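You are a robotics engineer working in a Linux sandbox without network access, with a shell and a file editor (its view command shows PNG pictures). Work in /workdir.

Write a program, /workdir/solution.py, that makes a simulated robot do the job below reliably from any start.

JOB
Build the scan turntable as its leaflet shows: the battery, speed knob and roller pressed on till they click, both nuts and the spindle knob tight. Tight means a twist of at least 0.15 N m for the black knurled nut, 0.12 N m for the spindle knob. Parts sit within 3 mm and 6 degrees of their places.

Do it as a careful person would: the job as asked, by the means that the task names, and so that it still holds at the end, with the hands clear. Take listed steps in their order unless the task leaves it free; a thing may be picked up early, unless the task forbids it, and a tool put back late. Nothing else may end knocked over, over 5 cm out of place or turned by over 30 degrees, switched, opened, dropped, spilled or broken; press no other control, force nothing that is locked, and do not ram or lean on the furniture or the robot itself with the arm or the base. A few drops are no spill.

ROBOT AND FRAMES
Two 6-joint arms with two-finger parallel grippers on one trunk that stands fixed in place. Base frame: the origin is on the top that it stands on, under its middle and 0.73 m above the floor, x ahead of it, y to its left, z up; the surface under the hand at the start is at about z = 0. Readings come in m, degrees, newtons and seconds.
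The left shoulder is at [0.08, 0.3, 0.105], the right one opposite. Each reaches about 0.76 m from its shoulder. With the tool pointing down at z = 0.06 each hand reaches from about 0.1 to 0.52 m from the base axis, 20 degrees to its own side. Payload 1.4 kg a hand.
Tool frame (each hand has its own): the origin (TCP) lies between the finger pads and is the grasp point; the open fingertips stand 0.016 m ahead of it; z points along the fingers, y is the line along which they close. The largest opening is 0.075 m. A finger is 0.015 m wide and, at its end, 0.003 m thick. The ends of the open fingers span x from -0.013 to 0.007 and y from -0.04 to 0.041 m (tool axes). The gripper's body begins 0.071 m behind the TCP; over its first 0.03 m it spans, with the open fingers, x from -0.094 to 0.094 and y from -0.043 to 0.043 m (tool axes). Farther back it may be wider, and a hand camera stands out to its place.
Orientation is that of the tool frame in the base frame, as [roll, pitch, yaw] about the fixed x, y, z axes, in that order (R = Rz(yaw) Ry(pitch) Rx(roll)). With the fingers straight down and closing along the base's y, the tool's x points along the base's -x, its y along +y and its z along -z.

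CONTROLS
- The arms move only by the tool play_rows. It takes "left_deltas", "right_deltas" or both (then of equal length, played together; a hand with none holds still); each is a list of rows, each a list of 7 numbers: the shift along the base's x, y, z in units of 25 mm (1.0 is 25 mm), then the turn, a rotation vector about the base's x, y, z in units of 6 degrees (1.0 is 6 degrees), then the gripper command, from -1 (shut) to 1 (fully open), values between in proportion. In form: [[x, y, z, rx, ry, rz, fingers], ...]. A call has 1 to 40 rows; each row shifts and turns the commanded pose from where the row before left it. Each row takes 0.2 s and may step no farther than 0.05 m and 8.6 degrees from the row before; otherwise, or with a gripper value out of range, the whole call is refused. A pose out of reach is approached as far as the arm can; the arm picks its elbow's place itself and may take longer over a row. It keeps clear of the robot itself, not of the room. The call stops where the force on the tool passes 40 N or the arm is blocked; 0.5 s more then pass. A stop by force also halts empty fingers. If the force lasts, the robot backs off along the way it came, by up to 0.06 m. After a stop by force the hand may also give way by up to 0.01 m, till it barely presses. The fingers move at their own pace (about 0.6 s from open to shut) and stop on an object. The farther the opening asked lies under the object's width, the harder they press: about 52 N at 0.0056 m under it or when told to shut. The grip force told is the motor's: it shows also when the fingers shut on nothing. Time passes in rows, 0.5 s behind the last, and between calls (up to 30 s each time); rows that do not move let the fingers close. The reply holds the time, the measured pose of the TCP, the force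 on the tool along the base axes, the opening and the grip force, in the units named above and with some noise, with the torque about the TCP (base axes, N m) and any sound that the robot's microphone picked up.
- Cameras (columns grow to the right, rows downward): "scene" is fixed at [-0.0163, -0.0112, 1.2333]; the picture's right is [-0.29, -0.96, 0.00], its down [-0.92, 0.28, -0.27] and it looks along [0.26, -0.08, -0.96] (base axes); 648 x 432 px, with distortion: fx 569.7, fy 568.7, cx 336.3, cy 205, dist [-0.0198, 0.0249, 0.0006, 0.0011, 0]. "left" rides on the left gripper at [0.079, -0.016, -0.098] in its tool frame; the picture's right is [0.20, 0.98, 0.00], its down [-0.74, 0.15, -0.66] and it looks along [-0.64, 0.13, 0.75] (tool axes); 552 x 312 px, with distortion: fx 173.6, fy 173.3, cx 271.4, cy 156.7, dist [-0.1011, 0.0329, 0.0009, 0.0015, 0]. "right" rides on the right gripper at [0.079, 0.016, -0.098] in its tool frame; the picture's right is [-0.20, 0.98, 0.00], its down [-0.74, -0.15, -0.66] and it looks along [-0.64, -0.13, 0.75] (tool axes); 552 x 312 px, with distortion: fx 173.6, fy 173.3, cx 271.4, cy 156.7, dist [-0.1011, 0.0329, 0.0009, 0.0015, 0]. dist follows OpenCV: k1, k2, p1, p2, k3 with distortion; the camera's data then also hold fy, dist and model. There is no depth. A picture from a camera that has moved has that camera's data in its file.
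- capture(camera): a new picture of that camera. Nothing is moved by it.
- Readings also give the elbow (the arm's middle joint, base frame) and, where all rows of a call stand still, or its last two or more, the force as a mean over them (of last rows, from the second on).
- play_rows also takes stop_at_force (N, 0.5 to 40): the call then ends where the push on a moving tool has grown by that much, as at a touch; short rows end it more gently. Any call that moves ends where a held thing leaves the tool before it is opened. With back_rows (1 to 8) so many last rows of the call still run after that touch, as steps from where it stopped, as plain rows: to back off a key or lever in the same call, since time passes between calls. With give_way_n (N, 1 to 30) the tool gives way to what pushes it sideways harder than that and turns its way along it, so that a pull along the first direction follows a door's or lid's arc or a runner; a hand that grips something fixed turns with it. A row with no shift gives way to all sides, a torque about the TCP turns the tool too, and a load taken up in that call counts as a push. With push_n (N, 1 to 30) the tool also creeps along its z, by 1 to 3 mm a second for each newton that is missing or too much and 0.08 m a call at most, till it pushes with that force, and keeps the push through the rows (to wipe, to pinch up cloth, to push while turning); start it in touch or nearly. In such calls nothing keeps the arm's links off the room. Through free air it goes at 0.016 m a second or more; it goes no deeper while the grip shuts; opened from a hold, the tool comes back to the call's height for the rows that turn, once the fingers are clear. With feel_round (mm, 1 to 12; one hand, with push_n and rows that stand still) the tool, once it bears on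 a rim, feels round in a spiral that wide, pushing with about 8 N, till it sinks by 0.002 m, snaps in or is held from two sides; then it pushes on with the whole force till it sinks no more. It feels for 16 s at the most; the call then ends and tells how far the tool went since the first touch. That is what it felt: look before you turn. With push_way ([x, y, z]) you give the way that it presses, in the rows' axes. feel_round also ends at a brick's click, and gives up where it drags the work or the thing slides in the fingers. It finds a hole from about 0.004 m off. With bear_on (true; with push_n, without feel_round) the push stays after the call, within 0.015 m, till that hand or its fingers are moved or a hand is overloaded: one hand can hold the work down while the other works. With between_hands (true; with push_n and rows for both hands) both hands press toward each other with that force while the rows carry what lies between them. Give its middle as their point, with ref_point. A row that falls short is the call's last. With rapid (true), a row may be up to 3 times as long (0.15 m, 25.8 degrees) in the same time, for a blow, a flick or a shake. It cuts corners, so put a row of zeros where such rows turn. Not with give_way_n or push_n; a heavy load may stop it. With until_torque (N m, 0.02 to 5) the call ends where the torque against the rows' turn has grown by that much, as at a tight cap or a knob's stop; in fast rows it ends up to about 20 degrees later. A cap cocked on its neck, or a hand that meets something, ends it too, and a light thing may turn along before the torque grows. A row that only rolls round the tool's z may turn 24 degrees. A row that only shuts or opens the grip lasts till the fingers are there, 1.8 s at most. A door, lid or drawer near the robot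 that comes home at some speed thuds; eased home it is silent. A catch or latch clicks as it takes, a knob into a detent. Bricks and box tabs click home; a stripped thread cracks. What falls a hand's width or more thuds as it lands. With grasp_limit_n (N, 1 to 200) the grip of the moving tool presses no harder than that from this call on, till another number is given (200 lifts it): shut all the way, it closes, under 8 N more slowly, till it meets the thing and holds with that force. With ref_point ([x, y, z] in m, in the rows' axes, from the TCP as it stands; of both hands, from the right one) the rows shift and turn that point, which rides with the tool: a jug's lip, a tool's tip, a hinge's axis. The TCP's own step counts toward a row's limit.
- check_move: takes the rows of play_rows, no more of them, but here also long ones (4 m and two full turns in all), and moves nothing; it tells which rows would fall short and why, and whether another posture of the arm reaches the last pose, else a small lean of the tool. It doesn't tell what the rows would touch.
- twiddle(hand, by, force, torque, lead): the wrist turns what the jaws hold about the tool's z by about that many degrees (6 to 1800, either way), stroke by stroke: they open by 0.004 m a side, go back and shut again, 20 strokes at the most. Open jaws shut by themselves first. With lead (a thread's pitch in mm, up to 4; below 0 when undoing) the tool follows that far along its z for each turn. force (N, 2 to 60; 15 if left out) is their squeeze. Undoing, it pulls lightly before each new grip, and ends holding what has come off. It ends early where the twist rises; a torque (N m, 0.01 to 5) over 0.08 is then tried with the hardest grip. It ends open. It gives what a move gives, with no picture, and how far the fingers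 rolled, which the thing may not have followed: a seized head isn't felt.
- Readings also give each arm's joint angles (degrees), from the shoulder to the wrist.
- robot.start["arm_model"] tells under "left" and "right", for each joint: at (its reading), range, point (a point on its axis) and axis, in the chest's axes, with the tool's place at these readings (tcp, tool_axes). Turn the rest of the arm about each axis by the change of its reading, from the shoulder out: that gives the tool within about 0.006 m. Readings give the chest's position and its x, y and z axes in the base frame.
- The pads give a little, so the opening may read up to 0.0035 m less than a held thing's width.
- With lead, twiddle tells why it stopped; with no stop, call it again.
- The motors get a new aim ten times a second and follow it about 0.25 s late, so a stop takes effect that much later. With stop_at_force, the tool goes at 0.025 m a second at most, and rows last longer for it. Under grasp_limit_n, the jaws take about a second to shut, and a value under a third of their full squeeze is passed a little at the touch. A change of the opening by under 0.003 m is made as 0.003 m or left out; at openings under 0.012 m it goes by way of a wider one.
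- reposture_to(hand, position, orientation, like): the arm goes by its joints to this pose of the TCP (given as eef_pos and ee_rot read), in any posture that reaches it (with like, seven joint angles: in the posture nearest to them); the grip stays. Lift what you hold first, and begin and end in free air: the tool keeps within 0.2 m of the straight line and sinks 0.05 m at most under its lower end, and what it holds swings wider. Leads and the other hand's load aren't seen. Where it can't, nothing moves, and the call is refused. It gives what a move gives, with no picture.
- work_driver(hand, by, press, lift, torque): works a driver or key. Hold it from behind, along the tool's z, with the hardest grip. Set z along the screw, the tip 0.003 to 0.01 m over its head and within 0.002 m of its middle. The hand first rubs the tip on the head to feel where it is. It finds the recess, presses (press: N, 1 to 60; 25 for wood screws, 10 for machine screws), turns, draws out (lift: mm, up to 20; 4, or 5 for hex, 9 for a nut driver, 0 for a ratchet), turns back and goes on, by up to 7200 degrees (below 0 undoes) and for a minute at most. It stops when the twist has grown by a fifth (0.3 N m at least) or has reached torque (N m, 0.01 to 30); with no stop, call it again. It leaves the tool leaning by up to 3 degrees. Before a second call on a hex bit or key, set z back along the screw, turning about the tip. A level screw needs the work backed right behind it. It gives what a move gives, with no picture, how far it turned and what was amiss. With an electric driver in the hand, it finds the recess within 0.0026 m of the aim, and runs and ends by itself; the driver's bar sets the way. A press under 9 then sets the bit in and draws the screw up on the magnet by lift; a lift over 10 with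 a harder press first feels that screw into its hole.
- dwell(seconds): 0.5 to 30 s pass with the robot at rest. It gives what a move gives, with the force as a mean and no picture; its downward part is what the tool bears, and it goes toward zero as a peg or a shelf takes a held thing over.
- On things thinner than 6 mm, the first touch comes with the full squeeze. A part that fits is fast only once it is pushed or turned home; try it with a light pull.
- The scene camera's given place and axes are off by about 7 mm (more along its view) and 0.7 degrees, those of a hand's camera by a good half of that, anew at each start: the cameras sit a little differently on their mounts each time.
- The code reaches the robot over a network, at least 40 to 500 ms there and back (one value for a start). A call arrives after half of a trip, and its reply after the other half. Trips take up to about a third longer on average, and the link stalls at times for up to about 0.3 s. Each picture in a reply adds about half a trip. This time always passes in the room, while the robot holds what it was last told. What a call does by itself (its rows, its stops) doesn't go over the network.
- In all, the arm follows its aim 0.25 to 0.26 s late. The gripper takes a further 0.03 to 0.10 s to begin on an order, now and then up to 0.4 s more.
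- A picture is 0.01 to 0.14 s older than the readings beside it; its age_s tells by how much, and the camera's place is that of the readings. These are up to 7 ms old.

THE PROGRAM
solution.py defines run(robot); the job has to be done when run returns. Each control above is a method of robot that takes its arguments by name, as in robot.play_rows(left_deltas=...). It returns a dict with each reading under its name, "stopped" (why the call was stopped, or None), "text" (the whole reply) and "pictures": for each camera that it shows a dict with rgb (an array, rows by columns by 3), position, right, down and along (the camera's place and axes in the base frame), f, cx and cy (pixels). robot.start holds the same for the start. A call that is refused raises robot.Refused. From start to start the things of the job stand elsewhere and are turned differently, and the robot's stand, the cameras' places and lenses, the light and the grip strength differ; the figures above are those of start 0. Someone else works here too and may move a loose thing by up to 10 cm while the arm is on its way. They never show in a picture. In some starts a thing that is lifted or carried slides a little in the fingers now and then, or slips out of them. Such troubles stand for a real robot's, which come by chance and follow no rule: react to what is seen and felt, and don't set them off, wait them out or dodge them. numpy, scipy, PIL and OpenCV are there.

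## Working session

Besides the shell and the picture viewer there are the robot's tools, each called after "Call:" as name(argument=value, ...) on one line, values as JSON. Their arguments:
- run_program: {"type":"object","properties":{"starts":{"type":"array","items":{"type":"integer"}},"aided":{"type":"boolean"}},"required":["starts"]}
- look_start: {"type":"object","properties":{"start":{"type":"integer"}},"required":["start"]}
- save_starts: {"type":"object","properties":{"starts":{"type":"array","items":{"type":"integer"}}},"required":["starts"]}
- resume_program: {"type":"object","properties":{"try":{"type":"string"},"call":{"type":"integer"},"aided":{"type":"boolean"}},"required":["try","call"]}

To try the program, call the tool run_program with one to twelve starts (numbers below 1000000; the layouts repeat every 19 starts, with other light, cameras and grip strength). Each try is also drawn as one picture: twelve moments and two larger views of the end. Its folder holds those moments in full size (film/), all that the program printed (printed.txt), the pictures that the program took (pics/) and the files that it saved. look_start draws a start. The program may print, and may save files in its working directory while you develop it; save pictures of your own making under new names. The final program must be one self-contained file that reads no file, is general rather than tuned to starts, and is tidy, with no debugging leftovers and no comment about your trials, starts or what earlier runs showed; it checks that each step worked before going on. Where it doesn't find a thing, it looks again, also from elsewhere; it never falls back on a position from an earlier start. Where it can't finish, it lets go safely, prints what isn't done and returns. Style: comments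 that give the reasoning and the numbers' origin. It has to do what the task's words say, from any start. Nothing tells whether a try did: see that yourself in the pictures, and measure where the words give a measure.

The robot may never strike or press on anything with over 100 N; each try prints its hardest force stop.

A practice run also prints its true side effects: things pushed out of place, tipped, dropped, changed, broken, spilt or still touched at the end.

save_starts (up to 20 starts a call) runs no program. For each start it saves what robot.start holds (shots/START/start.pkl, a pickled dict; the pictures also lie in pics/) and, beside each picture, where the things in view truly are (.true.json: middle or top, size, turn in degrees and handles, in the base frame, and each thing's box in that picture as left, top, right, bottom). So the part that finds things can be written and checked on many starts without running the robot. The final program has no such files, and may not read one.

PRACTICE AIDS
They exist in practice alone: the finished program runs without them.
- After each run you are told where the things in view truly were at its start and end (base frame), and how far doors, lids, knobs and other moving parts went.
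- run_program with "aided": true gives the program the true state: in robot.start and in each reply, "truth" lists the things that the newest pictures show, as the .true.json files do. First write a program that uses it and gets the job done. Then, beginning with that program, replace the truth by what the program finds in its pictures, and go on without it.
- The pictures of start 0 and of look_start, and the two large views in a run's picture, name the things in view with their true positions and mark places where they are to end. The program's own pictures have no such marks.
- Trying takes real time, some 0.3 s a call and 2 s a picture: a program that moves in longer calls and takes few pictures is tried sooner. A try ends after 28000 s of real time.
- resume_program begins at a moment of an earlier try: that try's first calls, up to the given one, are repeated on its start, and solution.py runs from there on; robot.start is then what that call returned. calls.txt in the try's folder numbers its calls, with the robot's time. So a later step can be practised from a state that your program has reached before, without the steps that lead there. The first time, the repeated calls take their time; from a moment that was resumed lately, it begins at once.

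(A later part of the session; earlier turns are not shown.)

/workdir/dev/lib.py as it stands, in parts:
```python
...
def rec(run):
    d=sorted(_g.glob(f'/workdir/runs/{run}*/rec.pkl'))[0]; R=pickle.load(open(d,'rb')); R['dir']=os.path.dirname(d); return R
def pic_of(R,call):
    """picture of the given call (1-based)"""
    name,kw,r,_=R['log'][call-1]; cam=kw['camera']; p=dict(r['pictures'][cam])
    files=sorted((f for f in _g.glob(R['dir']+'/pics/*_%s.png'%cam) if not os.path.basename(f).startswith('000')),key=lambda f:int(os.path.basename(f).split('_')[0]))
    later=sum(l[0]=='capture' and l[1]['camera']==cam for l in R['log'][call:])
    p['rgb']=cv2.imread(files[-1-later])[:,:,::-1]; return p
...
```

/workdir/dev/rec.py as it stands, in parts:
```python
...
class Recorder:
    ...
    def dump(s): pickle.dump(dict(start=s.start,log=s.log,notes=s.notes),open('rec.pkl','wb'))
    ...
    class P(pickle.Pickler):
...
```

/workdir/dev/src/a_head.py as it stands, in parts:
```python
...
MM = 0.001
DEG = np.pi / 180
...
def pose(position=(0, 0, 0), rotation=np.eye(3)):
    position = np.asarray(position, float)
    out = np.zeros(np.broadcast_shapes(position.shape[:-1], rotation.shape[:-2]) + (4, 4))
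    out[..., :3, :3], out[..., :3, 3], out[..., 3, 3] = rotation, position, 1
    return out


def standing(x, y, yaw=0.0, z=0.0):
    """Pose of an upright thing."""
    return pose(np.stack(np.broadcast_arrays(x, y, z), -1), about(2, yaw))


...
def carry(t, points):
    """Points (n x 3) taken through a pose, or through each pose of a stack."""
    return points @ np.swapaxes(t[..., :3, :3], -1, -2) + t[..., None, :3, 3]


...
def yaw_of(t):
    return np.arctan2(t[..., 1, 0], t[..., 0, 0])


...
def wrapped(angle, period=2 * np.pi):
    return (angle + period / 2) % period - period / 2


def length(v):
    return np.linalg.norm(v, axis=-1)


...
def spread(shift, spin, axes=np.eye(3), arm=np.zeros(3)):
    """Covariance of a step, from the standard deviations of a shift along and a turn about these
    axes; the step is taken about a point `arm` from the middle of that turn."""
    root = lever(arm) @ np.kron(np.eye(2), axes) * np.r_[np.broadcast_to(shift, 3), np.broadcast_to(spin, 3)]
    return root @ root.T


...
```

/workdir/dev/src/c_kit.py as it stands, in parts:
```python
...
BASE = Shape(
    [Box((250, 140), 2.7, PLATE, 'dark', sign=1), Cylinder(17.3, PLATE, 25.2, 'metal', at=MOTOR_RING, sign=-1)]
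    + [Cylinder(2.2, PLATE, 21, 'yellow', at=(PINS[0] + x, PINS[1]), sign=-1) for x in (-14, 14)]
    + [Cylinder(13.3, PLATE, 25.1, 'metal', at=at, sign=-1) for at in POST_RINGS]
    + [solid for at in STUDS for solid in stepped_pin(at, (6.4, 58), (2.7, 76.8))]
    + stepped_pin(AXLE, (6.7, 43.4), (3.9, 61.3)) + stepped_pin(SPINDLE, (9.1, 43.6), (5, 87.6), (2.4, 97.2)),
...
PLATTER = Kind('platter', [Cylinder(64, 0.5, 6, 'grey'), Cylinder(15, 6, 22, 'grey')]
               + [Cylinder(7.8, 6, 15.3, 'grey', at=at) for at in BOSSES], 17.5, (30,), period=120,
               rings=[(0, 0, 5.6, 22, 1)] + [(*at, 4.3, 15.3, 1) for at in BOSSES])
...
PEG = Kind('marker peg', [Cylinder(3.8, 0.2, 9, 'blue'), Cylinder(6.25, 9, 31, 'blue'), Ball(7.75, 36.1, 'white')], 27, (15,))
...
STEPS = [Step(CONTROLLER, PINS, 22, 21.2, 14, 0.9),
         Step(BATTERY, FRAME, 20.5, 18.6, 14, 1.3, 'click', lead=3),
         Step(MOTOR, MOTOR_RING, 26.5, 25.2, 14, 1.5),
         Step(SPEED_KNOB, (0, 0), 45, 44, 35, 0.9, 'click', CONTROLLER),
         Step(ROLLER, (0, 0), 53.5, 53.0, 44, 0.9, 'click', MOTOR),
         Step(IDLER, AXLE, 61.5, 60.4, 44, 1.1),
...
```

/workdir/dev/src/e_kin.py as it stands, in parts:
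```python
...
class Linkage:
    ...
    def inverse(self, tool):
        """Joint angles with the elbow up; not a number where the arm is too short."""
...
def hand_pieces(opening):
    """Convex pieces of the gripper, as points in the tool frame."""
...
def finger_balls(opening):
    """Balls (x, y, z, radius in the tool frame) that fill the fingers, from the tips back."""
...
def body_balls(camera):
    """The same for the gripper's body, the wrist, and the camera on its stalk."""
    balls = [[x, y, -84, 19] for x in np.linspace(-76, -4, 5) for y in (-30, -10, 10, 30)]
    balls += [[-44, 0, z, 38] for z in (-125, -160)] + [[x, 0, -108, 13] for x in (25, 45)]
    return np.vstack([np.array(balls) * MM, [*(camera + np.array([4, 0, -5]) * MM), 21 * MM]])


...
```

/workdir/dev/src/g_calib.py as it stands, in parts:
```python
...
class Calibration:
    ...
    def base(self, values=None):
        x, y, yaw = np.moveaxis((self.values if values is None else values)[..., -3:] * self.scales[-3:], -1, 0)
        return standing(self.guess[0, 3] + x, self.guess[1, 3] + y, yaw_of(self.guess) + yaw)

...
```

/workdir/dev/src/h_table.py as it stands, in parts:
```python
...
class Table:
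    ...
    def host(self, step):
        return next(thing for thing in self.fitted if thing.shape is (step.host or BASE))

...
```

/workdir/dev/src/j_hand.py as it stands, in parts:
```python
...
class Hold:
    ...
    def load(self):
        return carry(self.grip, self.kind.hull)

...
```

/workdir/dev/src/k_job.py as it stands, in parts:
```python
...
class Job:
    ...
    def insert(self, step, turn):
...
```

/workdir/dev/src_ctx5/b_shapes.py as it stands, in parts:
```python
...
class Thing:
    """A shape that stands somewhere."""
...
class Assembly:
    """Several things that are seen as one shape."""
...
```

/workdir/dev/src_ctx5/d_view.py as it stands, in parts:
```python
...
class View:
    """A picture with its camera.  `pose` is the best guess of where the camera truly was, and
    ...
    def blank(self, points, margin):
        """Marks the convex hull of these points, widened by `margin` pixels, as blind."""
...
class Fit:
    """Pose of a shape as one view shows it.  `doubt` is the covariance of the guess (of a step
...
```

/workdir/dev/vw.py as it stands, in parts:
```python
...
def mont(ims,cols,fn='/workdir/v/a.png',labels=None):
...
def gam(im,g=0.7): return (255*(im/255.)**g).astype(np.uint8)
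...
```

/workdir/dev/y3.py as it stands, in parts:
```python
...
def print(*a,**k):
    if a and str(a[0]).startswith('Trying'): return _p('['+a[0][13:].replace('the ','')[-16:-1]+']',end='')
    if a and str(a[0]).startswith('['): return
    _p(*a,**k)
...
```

```bash
cd /workdir/dev; python t100.py 046_start332 725 775 2>&1 | cut -c1-200 | head -70; python - <<'E'
from lib import *
R=rec('046_start332')
for i,l in enumerate(R['log']):
    if 735<i<775 and l[2] and l[2].get('truth') and l[0]=='capture':
        t=[t for t in l[2]['truth'] if t['name']=='scan platter']
        print(i+1,l[1]['camera'],t,[ (n['tag'],round(np.degrees(yaw_of(n['pose'])),1)) for n in R['notes'] if n['call']==i+1 and n.get('kind')=='platter' and 'pose' in n])
E
```

```text
726 stroke None T 0.04 -50 [-0.9, -2.3, -2.8] 20.3
729 land [0.1, -0.5, -1.6] 35
732 stroke stopped in row 16 (right hand): the torque grew by the amoun T 0.01 -28 [-0.4, -1.4, -2.4] 20.3
734 stroke None T 0.32 -32 [-1.2, -2.1, -4.4] 20.3
740 MOVE platter right 1.44 [548.2, -352.3, -0.0] lean 0 toolz [ 0.31  0.   -0.95] None
742 ident platter -> platter 1.48 0.59 [547.3, -353.9, -0.4]
744 land [0.5, -0.7, -0.0] 64
745 low platter 0.55 [547.2, -354.8, -0.4] [547.3, -353.9, -0.4] 0
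748 held 0.59 0.59 [-0.2, -0.0, -0.3] [-0.1, -0.0, -0.3] w 28.6
750 base 0.81 747 [403.5, 2.6, 1.0]
753 held 0.56 0.56 [-0.0, 0.1, 0.0] [-0.0, 0.1, 0.0] w 28.6
753 base 0.80 723 [404.4, 2.0, 1.1]
754 peck [0.0, 0.0] [-1.4, 0.9, 99.9] h 99.9 up -2.1 F [ 2.8  1.8 -0.4]
755 peck [-0.1, 0.0] [-0.7, -0.1, 79.7] h 79.7 up 4.5 F [ 2.2  1.8 -0.1]
756 sink [-0.4, -0.3, 71.0] h 71.0 up 3.7 F [1.2 0.4 0.4] 
757 sink [-0.6, -0.3, 65.0] h 65.0 up 6.4 F [1.5 2.2 3.1] 
761 base 0.82 823 [403.0, 3.0, 0.1]
761 inspect 0.59 0.59 721 [-0.6, 0.0, -0.0, -0.2, -0.2, 8.8]
764 MOVE spindle knob right 2.67 [202.6, -140.6, 2.6] lean 0 toolz [-0.15  0.15 -0.98] None
766 ident spindle knob -> spindle knob 1.35 1.00 [201.9, -137.6, -1.5]
768 land [-0.6, -0.8, -1.2] 136
769 low spindle knob 1.00 [201.4, -137.5, -1.3] [201.9, -137.6, -1.5] 0
772 held 1.00 1.00 [1.1, -0.6, -0.5] [1.1, -0.6, -0.5] w 32.3
774 base 0.74 1378 [404.4, 0.9, -0.3]
739 scene [{'name': 'scan platter', 'centre': [0.548, -0.351, 0.011], 'size': [0.128, 0.128, 0.022], 'yaw': 158.0, 'tilt': 0, 'foot_top_z': [0.0, 0.022]}] []
742 right [{'name': 'scan platter', 'centre': [0.548, -0.351, 0.011], 'size': [0.128, 0.128, 0.022], 'yaw': 158.0, 'tilt': 0, 'foot_top_z': [0.0, 0.022]}] [('ident', np.float64(3.5))]
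745 right [{'name': 'scan platter', 'centre': [0.548, -0.351, 0.011], 'size': [0.128, 0.128, 0.022], 'yaw': 158.0, 'tilt': 0, 'foot_top_z': [0.0, 0.022]}] [('low', np.float64(3.7))]
748 right [{'name': 'scan platter', 'centre': [0.548, -0.352, 0.024], 'size': [0.128, 0.128, 0.022], 'yaw': 158.0, 'tilt': 1, 'foot_top_z': [0.012, 0.035]}] [('held', np.float64(4.3))]
750 right [{'name': 'scan platter', 'centre': [0.407, -0.051, 0.122], 'size': [0.128, 0.128, 0.022], 'yaw': -171.0, 'tilt': 2, 'foot_top_z': [0.108, 0.136]}] []
753 right [{'name': 'scan platter', 'centre': [0.406, -0.048, 0.116], 'size': [0.128, 0.128, 0.022], 'yaw': -171.0, 'tilt': 1, 'foot_top_z': [0.104, 0.127]}] [('held', np.float64(35.0))]
761 right [{'name': 'scan platter', 'centre': [0.407, -0.049, 0.077], 'size': [0.128, 0.128, 0.022], 'yaw': -171.0, 'tilt': 0, 'foot_top_z': [0.066, 0.088]}] [('inspect', np.float64(35.0))]
763 scene [{'name': 'scan platter', 'centre': [0.407, -0.049, 0.077], 'size': [0.128, 0.128, 0.022], 'yaw': -171.0, 'tilt': 0, 'foot_top_z': [0.066, 0.088]}] []
766 right [{'name': 'scan platter', 'centre': [0.407, -0.049, 0.077], 'size': [0.128, 0.128, 0.022], 'yaw': -171.0, 'tilt': 0, 'foot_top_z': [0.066, 0.088]}] []
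769 right [{'name': 'scan platter', 'centre': [0.407, -0.049, 0.077], 'size': [0.128, 0.128, 0.022], 'yaw': -171.0, 'tilt': 0, 'foot_top_z': [0.066, 0.088]}] []
772 right [{'name': 'scan platter', 'centre': [0.407, -0.049, 0.077], 'size': [0.128, 0.128, 0.022], 'yaw': -171.0, 'tilt': 0, 'foot_top_z': [0.066, 0.088]}] []
774 right [{'name': 'scan platter', 'centre': [0.407, -0.049, 0.077], 'size': [0.128, 0.128, 0.022], 'yaw': -171.0, 'tilt': 0, 'foot_top_z': [0.066, 0.088]}] []
```

```bash
cd /workdir/dev; cat src/i_plan.py
```

```text
# ---------------------------------------------------------------------------
# Choosing the arm and the grip.  A grip is a yaw and a tilt of the tool in the part's frame; the
# tilt is about the line along which the fingers close, and lets the arm reach farther.
# ---------------------------------------------------------------------------

YAWS = np.arange(0, 360, 15)
TILTS = np.array([-30, -20, -10, 0, 6, 12, 18, 24, 30, 36, 45, 54])
TIP_BALLS = 40   # So many of the hand's balls fill the fingers' ends.
SPARE = 18 * MM  # The fingers come down this much wider open than a part is.


def grip_pose(kind, yaw, tilt):
    rotation = about(2, yaw * DEG) @ about(1, -tilt * DEG) @ TOOL_DOWN
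    return pose(kind.level * UP - rotation @ PINCH, rotation)


def headroom(kind, place):
    """The rise from a grip that brings the fingertips 12 mm above the part."""
    return carry(place, kind.hull)[:, 2].max() - carry(place, kind.level * UP[None])[0, 2] + 17 * MM


def tool_costs(arm, terrain, tools, opening, rise, leeway=0.0):
    """How awkward each pose of the tool is; infinite where it, or the pose `rise` above it, won't do.
    A pose that was chosen before is given some `leeway`, for what a closer look has shifted."""
    low, high = arm.link.inverse(tools), arm.link.inverse(raised(tools, rise))
    room = np.minimum(arm.link.room(low), arm.link.room(high))
    slack = 1000 * leeway * DEG
    fine, costs = room > 3 * DEG - slack, np.full(room.shape, np.inf)
    if fine.any():
        clear = arm.clearances(terrain, low[fine], min(opening, WIDEST))
        tips, rest = clear[:, :TIP_BALLS].min(1), clear[:, TIP_BALLS:].min(1)
        lean, bend = np.pi - lean_of(tools[fine]), arm.bend(high[fine])
        # The elbow should be neither nearly straight nor near 140 degrees, where the arm meets itself.
        cost = (np.exp(-tips / (3 * MM)) + 3 * np.exp(-rest / (6 * MM)) + 2 * np.exp(-room[fine] / (8 * DEG))
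                + ((lean - 10 * DEG) / (22 * DEG)) ** 2 + np.exp((low[fine][:, 2] - 138 * DEG) / (5 * DEG))
                + 0.5 * np.exp((STRAIGHT - bend) / (10 * DEG)))
        costs[fine] = np.where((tips > -1 * MM - leeway) & (rest > 3 * MM - leeway) & (bend > 25 * DEG - 3 * slack), cost, np.inf)
    return costs


def grip_costs(arm, terrain, kind, place, spare, rise=None):
    """Costs of all grips (by tilt and yaw) on a part at this place."""
    tools = place @ grip_pose(kind, *np.meshgrid(YAWS, TILTS))
    return tool_costs(arm, terrain, tools, max(kind.grips.values()) + spare, rise or headroom(kind, place))


def place_costs(arm, terrain, step, place):
    costs = grip_costs(arm, terrain, step.kind, place, 8 * MM, step.top - step.seat + 13 * MM)
    if step.finish == 'screw':
        # A thread takes few strokes only if the hand has room to turn both ways.
        fine = np.isfinite(costs)
        strokes = sum(np.logical_and.accumulate([np.roll(fine, way * i, 1) for i in range(1, 6)]).sum(0) for way in (-1, 1))
        costs = np.where(strokes >= 3, costs + 8 / np.maximum(strokes, 1), np.inf)
    return costs


def carry_costs(kind, here, there):
    """Costs of taking a part between two places, by its turn on the way, the tilt and the grip's yaw."""
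    allowed = np.where(np.isin(YAWS, list(kind.grips)), 0, np.inf)
    return np.array([here + allowed + np.roll(there, -i, 1) for i in range(len(YAWS))])


class Move:
    """Taking a part by a grip and turning it by `turn`: to its place, or to a `spot` on the table
    from which a better grip or the other arm can take it there.  Then `target` is its pose at that spot."""

    def __init__(self, arm, part, spare, costs, spot=None):
        self.arm, self.part, self.spare, self.costs, self.spot = arm, part, spare, costs, spot
        self.choose()

    def choose(self):
        turn_index, *self.index = np.unravel_index(np.argmin(self.costs), self.costs.shape)
        tilt, yaw = TILTS[self.index[0]], YAWS[self.index[1]]
        self.cost, self.turn = self.costs.min(), YAWS[turn_index] * DEG
        self.grip, self.width = grip_pose(self.part.shape, yaw, tilt), self.part.shape.grips.get(yaw)
        self.target = None if self.spot is None else standing(*self.spot[:2], self.turn)

    def rule_out(self, other):
        """Drops the grip of another move, which the robot won't make, and doubts those near it."""
        if self.arm is other.arm and self.part is other.part:
            tilt, yaw = other.index
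            apart = np.hypot((TILTS[:, None] - TILTS[tilt]) / 12, wrapped(YAWS - YAWS[yaw], 360) / 30)
            self.costs = self.costs + np.where(apart > 0, 0.5 * np.exp(-apart ** 2), np.inf)


def plan_twist(table, arms, step, variety):
    """The arm and the grip with which to go on screwing down a part that has been let go."""
    costs = np.array([place_costs(arm, table.terrain(arm), step, table.base @ table.place(step)) for arm in arms])
    side, tilt, yaw = np.unravel_index(np.argmin(costs + variety * RANDOM.random(costs.shape)), costs.shape)
    return arms[side], grip_pose(step.kind, YAWS[yaw], TILTS[tilt])


def plan_move(table, arms, step, parts, variety, spare=SPARE):
    """The best next move with one of these parts, or None.  `variety` adds random costs, so that a retry goes another way."""
    kind, place = step.kind, table.base @ table.place(step)
    noise = lambda: variety * RANDOM.random((len(TILTS), len(YAWS))) + variety * RANDOM.random()
    fallen = next((part for part in parts if part.fallen), None)
    # A fallen part comes first, as it may be in the way.  The large ones fit best straight from where they lean.
    if fallen and (kind.radius < 0.04 or lean_of(fallen.pose) > 30 * DEG):
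        return plan_righting(table, arms, fallen, variety)
    terrains = {arm: table.terrain(arm, without=fallen) for arm in arms}
    ends = {arm: place_costs(arm, terrains[arm], step, place) + noise() for arm in arms}
    picks = {(arm, part): grip_costs(arm, terrains[arm], kind, part.pose, spare) + noise() for arm in arms for part in parts}
    same = np.where(YAWS % kind.period == 0, 0, np.inf)[:, None, None]
    moves = [Move(arm, part, spare, carry_costs(kind, costs, ends[arm]) + same) for (arm, part), costs in picks.items()]
    detour = 2.5  # What setting a part down and taking it again costs by itself.
    if min(move.cost for move in moves) > 2 + detour:
        for spot in table.bare_spots(terrains[arms[0]], kind, place[:3, 3] * [0.7, 0.7, 0])[:40:2]:
            there = {arm: grip_costs(arm, terrains[arm], kind, pose(spot), SPARE) for arm in arms}
            onward = np.array([min((carry_costs(kind, np.roll(there[arm], -i, 1), ends[arm]) + same).min() for arm in arms)
                               for i in range(len(YAWS))])
            moves += [Move(arm, part, spare, carry_costs(kind, costs, there[arm]) + onward[:, None, None] + detour, spot)
                      for (arm, part), costs in picks.items()]
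    for margin in 10 * MM, 2 * MM:
        left = [copy.copy(move) for move in moves]
        for _ in range(60):
            best = min(left, key=lambda move: move.cost)
            if not np.isfinite(best.cost):
                break
            if best.arm.admits(best.arm.link.inverse(best.part.pose @ best.grip), min(best.width + spare, WIDEST), margin):
                return best
            for move in left:
                move.rule_out(best)
            for move in left:
                move.choose()
    if spare == SPARE:  # The part may stand close to something.
        return plan_move(table, arms, step, parts, variety, SPARE / 2)


Righting = collections.namedtuple('Righting', 'cost arm part grip width spare target')


def plan_righting(table, arms, part, variety):
    """The best move for a part that has fallen, or None.  It is gripped with the fingers closing level, and the hand
    pitches about that line till it stands; if no arm can, it is first laid down at a handier spot and heading."""
    kind, terrains = part.shape, {arm: table.terrain(arm, without=part) for arm in arms}
    yaws, tilts, widest = list(kind.grips), np.arange(-128, 129, 4), max(kind.grips.values())
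    spots = table.bare_spots(table.terrain(arms[0]), kind, np.array([0.3, table.base[1, 3], 0]))
    sites = np.array([standing(*spot[:2], YAWS * DEG) for spot in spots[:60:1 + len(spots) // 30]]).reshape(-1, 4, 4)
    if not spots:
        return None
    if kind.period == 15:  # A round part may be thought of as turned so that a grip is just level.
        part.pose = part.pose @ standing(0, 0, np.arctan2(part.pose[2, 1], part.pose[2, 0]))

    @functools.lru_cache(None)
    def landings(arm, yaw, tilt, lean):
        places = sites @ kind.resting(yaw, lean)
        costs = tool_costs(arm, terrains[arm], places @ grip_pose(kind, yaw, tilt), widest + SPARE, 25 * MM)
        return sorted(zip(costs + variety * RANDOM.random(len(costs)), places), key=lambda landing: landing[0])

    def moves(place, leans, count):
        tools = place @ grip_pose(kind, *np.meshgrid(yaws, tilts))
        for arm, spare in itertools.product(arms, (SPARE, SPARE / 2)):  # It may lie close to something.
            costs = tool_costs(arm, terrains[arm], tools, widest + spare, headroom(kind, place))
            costs += (tools[..., 2, 1] / 0.1) ** 2 + SPARE / spare + variety * RANDOM.random(costs.shape)
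            for (tilt, row), lean in itertools.product(zip(tilts, costs), leans):
                yaw = yaws[np.argmin(row)]
                if row.min() < 12 and abs(tilt - lean) < 65:
                    yield from (Righting(row.min() + cost + (wrapped(lean, 90) / 25) ** 2, arm, part, grip_pose(kind, yaw, tilt),
                                         kind.grips[yaw], spare, target) for cost, target in landings(arm, yaw, tilt, lean)[:count])

    def admitted(options):
        for move in sorted(options, key=lambda move: move.cost)[:40]:
            ends = move.arm.link.inverse(np.array([part.pose, move.target]) @ move.grip)
            if move.cost < 30 and all(move.arm.admits(joints, move.width + move.spare, 4 * MM) for joints in ends):
                return move

    best = None if part.upside_down else admitted(moves(part.pose, kind.tips, 2))
    if best is None or best.cost > 13:
        laid = [move for move in moves(part.pose, (-90, 90), len(sites)) if move.cost < 10 + 6 * part.upside_down]
        truly = kind.flip if part.upside_down else np.eye(4)
        onward = lambda move: min((later.cost for later in moves(move.target @ truly, kind.tips, 1)), default=np.inf)
        best = admitted([best] * bool(best) + [laid[i]._replace(cost=laid[i].cost + onward(laid[i]))
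                                               for i in RANDOM.permutation(len(laid))[:80]])
    return best
```

```bash
cd /workdir/dev; cat > t109.py <<'E'
from lib import *
import glob,os
KIND={k.name:k for k in (s.kind for s in STEPS)}; KIND['base']=BASE
runs=[os.path.basename(d) for d in sorted(glob.glob('../runs/04[0-9]_*'))][int(sys.argv[1])::2]
out=[]
for name in runs:
    R=rec(name); k=0
    for n in R['notes']:
        if n['tag']=='base' and n['part'][0]=='marker peg':
            k+=1
            if k%2 and name!='046_start332': continue
            c=n['call']; tr=R['log'][c-1][2].get('truth') or []
            t=[t for t in tr if t['name']=='scan platter']; b=[t for t in tr if t['name']=='turntable base']
            if not(t and b): continue
            true=np.degrees(wrapped((t[0]['yaw']-b[0]['yaw'])*DEG,120*DEG))
            v=View(pic_of(R,c)); v.pose=n['cam']
            for p in hand_pieces(n['w']): v.blank(carry(n['tool'],p),3)
            fitted=[Thing(KIND[k_],p) for k_,p in n['fitted']]; host=[t for t in fitted if t.shape is PLATTER][0]; base=n['pose']
            riders=[t for t in fitted if t.shape in(PLATTER,PEG)]
            rig,guess=Assembly(Thing(t.shape,inverse(host.pose)@t.pose) for t in riders),base@host.pose
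            others=[Thing(PEG,n['part'][1])]+[Thing(t.shape,base@t.pose) for t in fitted if t not in riders]
            doubt=spread([.4*MM,.4*MM,.2*MM],np.array([.1,.1,3])*DEG)
            T=np.arange(-60,60,3); t0=time.time()
            F=[Fit(v,rig,s,doubt,others) for s in guess@standing(0,0,T*DEG)]
            yaw=np.array([np.degrees(wrapped(yaw_of(inverse(base)@f.pose),120*DEG)) for f in F]); m=np.array([f.match for f in F])
            err=wrapped(yaw-true,120); ok=np.abs(err)<4
            out.append((name,c,len(riders),true,np.degrees(wrapped(yaw_of(host.pose),120*DEG)),m[ok].max() if ok.any() else 0,m[~ok].max(),err[np.argmax(m)],time.time()-t0))
pickle.dump(out,open(f'/tmp/t109_{sys.argv[1]}.pkl','wb'))
E
(python t109.py 0 & python t109.py 1; wait) 2>&1 | tail; python - <<'E'
import pickle,numpy as np
O=sum((pickle.load(open(f'/tmp/t109_{i}.pkl','rb')) for i in (0,1)),[])
A=np.array([o[2:] for o in O]); print(len(A),'time',A[:,-1].mean())
for r in 1,2,3:
    B=A[A[:,0]==r]; print(r,len(B),'match',np.percentile(B[:,3],[0,5,50]).round(2),'margin',np.percentile(B[:,3]-B[:,4],[0,2,5,25,50]).round(3),'err',np.percentile(np.abs(B[:,5]),[50,90,99,100]).round(1))
for o in O:
    if o[5]-o[6]<.03 or o[0]=='046_start332': print(o[0],o[1],np.round(o[2:],2))
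E
```

```text
266 time 1.2693606615066528
1 99 match [0.6  0.68 0.82] margin [0.048 0.066 0.075 0.146 0.184] err [0.3 0.8 1.2 2. ]
2 83 match [0.67 0.73 0.81] margin [0.101 0.113 0.12  0.151 0.225] err [0.3 0.7 1.2 1.3]
3 84 match [0.66 0.71 0.79] margin [0.097 0.111 0.132 0.182 0.232] err [0.3 0.8 1.2 1.3]
046_start332 904 [ 1.   36.    0.    0.85  0.64 -0.76  1.  ]
046_start332 907 [  1.    36.   -17.68   0.84   0.64  -0.74   1.03]
046_start332 914 [ 1.   36.   -8.08  0.75  0.56 -0.84  1.02]
046_start332 916 [ 1.   36.   -6.08  0.78  0.61 -0.16  1.06]
046_start332 918 [ 1.   36.   -4.21  0.76  0.57 -0.15  1.  ]
046_start332 920 [ 1.   36.   11.56  0.82  0.61 -0.12  0.96]
046_start332 923 [ 1.   36.   27.13  0.81  0.65  0.07  0.96]
046_start332 927 [ 1.   35.   36.04  0.66  0.54  2.02  0.97]
046_start332 929 [ 1.   -2.   37.02  0.8   0.59  0.26  0.98]
046_start332 934 [ 1.   -2.   53.91  0.83  0.6  -0.75  0.95]
046_start332 937 [ 1.   -2.   41.16  0.83  0.6  -1.05  0.96]
046_start332 944 [ 1.   -3.   54.42  0.63  0.58 -0.1   0.97]
046_start332 947 [  1.    -0.   -57.37   0.82   0.67  -0.32   1.11]
046_start332 949 [ 1.000e+00  8.000e+00 -4.405e+01  8.300e-01  5.900e-01  3.000e-02
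  9.500e-01]
046_start332 953 [  1.     8.   -48.03   0.63   0.57   1.05   0.98]
046_start332 980 [  1.     8.   -41.27   0.84   0.64  -0.16   1.25]
046_start332 983 [  1.     8.   -48.04   0.83   0.64  -0.29   1.21]
046_start332 988 [ 1.    8.   57.12  0.6   0.55 -0.55  1.19]
046_start332 990 [ 1.    8.   41.74  0.74  0.61 -0.49  1.23]
046_start332 995 [ 1.    7.   27.06  0.66  0.59  0.07  1.21]
046_start332 1000 [ 1.    8.   10.28  0.79  0.67 -0.89  1.31]
046_start332 1026 [ 1.    8.    7.13  0.83  0.59 -0.83  1.02]
046_start332 1029 [ 1.    8.    7.15  0.82  0.63 -0.9   1.03]
046_start332 1034 [1.   5.   7.09 0.68 0.53 1.18 1.05]
046_start332 1036 [ 1.   -1.    6.18  0.74  0.59 -0.14  1.04]
046_start332 1040 [ 1.   -1.   -1.14  0.86  0.73 -0.34  0.97]
046_start332 1056 [ 2.   -1.   -1.35  0.83  0.55 -0.28  1.23]
046_start332 1059 [ 2.   -1.   -1.28  0.82  0.56 -0.19  1.23]
046_start332 1064 [ 2.   -2.   -1.19  0.85  0.54 -0.34  1.2 ]
046_start332 1066 [ 2.   -2.   -2.33  0.88  0.56 -0.3   1.2 ]
046_start332 1068 [ 2.   -1.   -2.32  0.88  0.54 -1.13  1.2 ]
046_start332 1070 [ 2.   -1.   -2.12  0.86  0.51 -0.74  1.2 ]
046_start332 1072 [ 2.   -1.   -1.74  0.87  0.56 -0.66  1.14]
046_start332 1077 [ 2.   -0.   -1.65  0.81  0.53 -0.24  1.22]
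046_start332 1091 [ 3.   -0.   -0.24  0.82  0.52 -0.32  1.32]
046_start332 1094 [ 3.   -0.   -0.31  0.8   0.46 -0.24  1.3 ]
046_start332 1099 [ 3.    1.   -0.26  0.77  0.41 -0.7   1.25]
046_start332 1103 [ 3.    1.    0.29  0.8   0.5  -0.17  1.33]
```

```bash
cd /workdir/dev; python - <<'E'
from lib import *
for run,calls in ('046_start351',(305,309,321)),('046_start318',(302,)),('033_start3',(200,)):
    R=rec(run)
    for c in calls:
        n,kw,rep,t=R['log'][c-1]; side=[k for k in kw if k.endswith('deltas')][0][:-7]
        T=pose(rep[side+'_eef_pos'],Rotation.from_euler('xyz',rep[side+'_ee_rot'],degrees=True).as_matrix())
        B=np.vstack([finger_balls(.075),body_balls(np.array([.079,.016,-.098]))]); P=carry(T,B[:,:3])
        d=np.abs(P[:,1])-B[:,3]; i=np.argsort(d)[:3]
        dz=length(P[:,:2])-B[:,3]; j=np.argmin(dz)
        print(run,c,'nearest to y=0:',[(P[k]*1e3).round().tolist()+[B[k,3]*1e3] for k in i],'nearest axis',(P[j]*1e3).round(),round(dz[j]*1e3), rep['text'][:0])
E
python - <<'E'
import sys; sys.path.insert(0,'/workdir/dev')
from lib import *
R=rec('046_start351'); ims=[]
cs=[i+1 for i,l in enumerate(R['log']) if l[0]=='capture' and l[1]['camera']=='scene'][:1]
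im=gam(pic_of(R,cs[0])['rgb'].astype(np.uint8)); R2=rec('046_start301'); cs=[i+1 for i,l in enumerate(R2['log']) if l[0]=='capture' and l[1]['camera']=='scene'][:1]
im2=gam(pic_of(R2,cs[0])['rgb'].astype(np.uint8))
mont([im,im2],2)
E
```

```text
046_start351 305 nearest to y=0: [[38.0, -47.0, 175.0, np.float64(11.523333333333335)], [27.0, -49.0, 176.0, np.float64(11.523333333333335)], [16.0, -50.0, 177.0, np.float64(11.523333333333335)]] nearest axis [  5. -52. 178.] 40 
046_start351 309 nearest to y=0: [[37.0, -30.0, 174.0, np.float64(11.523333333333335)], [26.0, -32.0, 175.0, np.float64(11.523333333333335)], [15.0, -33.0, 176.0, np.float64(11.523333333333335)]] nearest axis [  3. -35. 177.] 24 
046_start351 321 nearest to y=0: [[37.0, -30.0, 165.0, np.float64(11.523333333333335)], [26.0, -31.0, 167.0, np.float64(11.523333333333335)], [15.0, -32.0, 168.0, np.float64(11.523333333333335)]] nearest axis [  3. -33. 169.] 22 
046_start318 302 nearest to y=0: [[24.0, -9.0, 229.0, np.float64(11.0)], [33.0, -14.0, 225.0, np.float64(11.0)], [42.0, -19.0, 221.0, np.float64(11.0)]] nearest axis [ 10. -31. 240.] 13 
033_start3 200 nearest to y=0: [[111.0, -1.0, 116.0, np.float64(19.0)], [210.0, -8.0, 107.0, np.float64(21.0)], [95.0, -8.0, 122.0, np.float64(19.0)]] nearest axis [ 31. -13. 122.] 22 
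```

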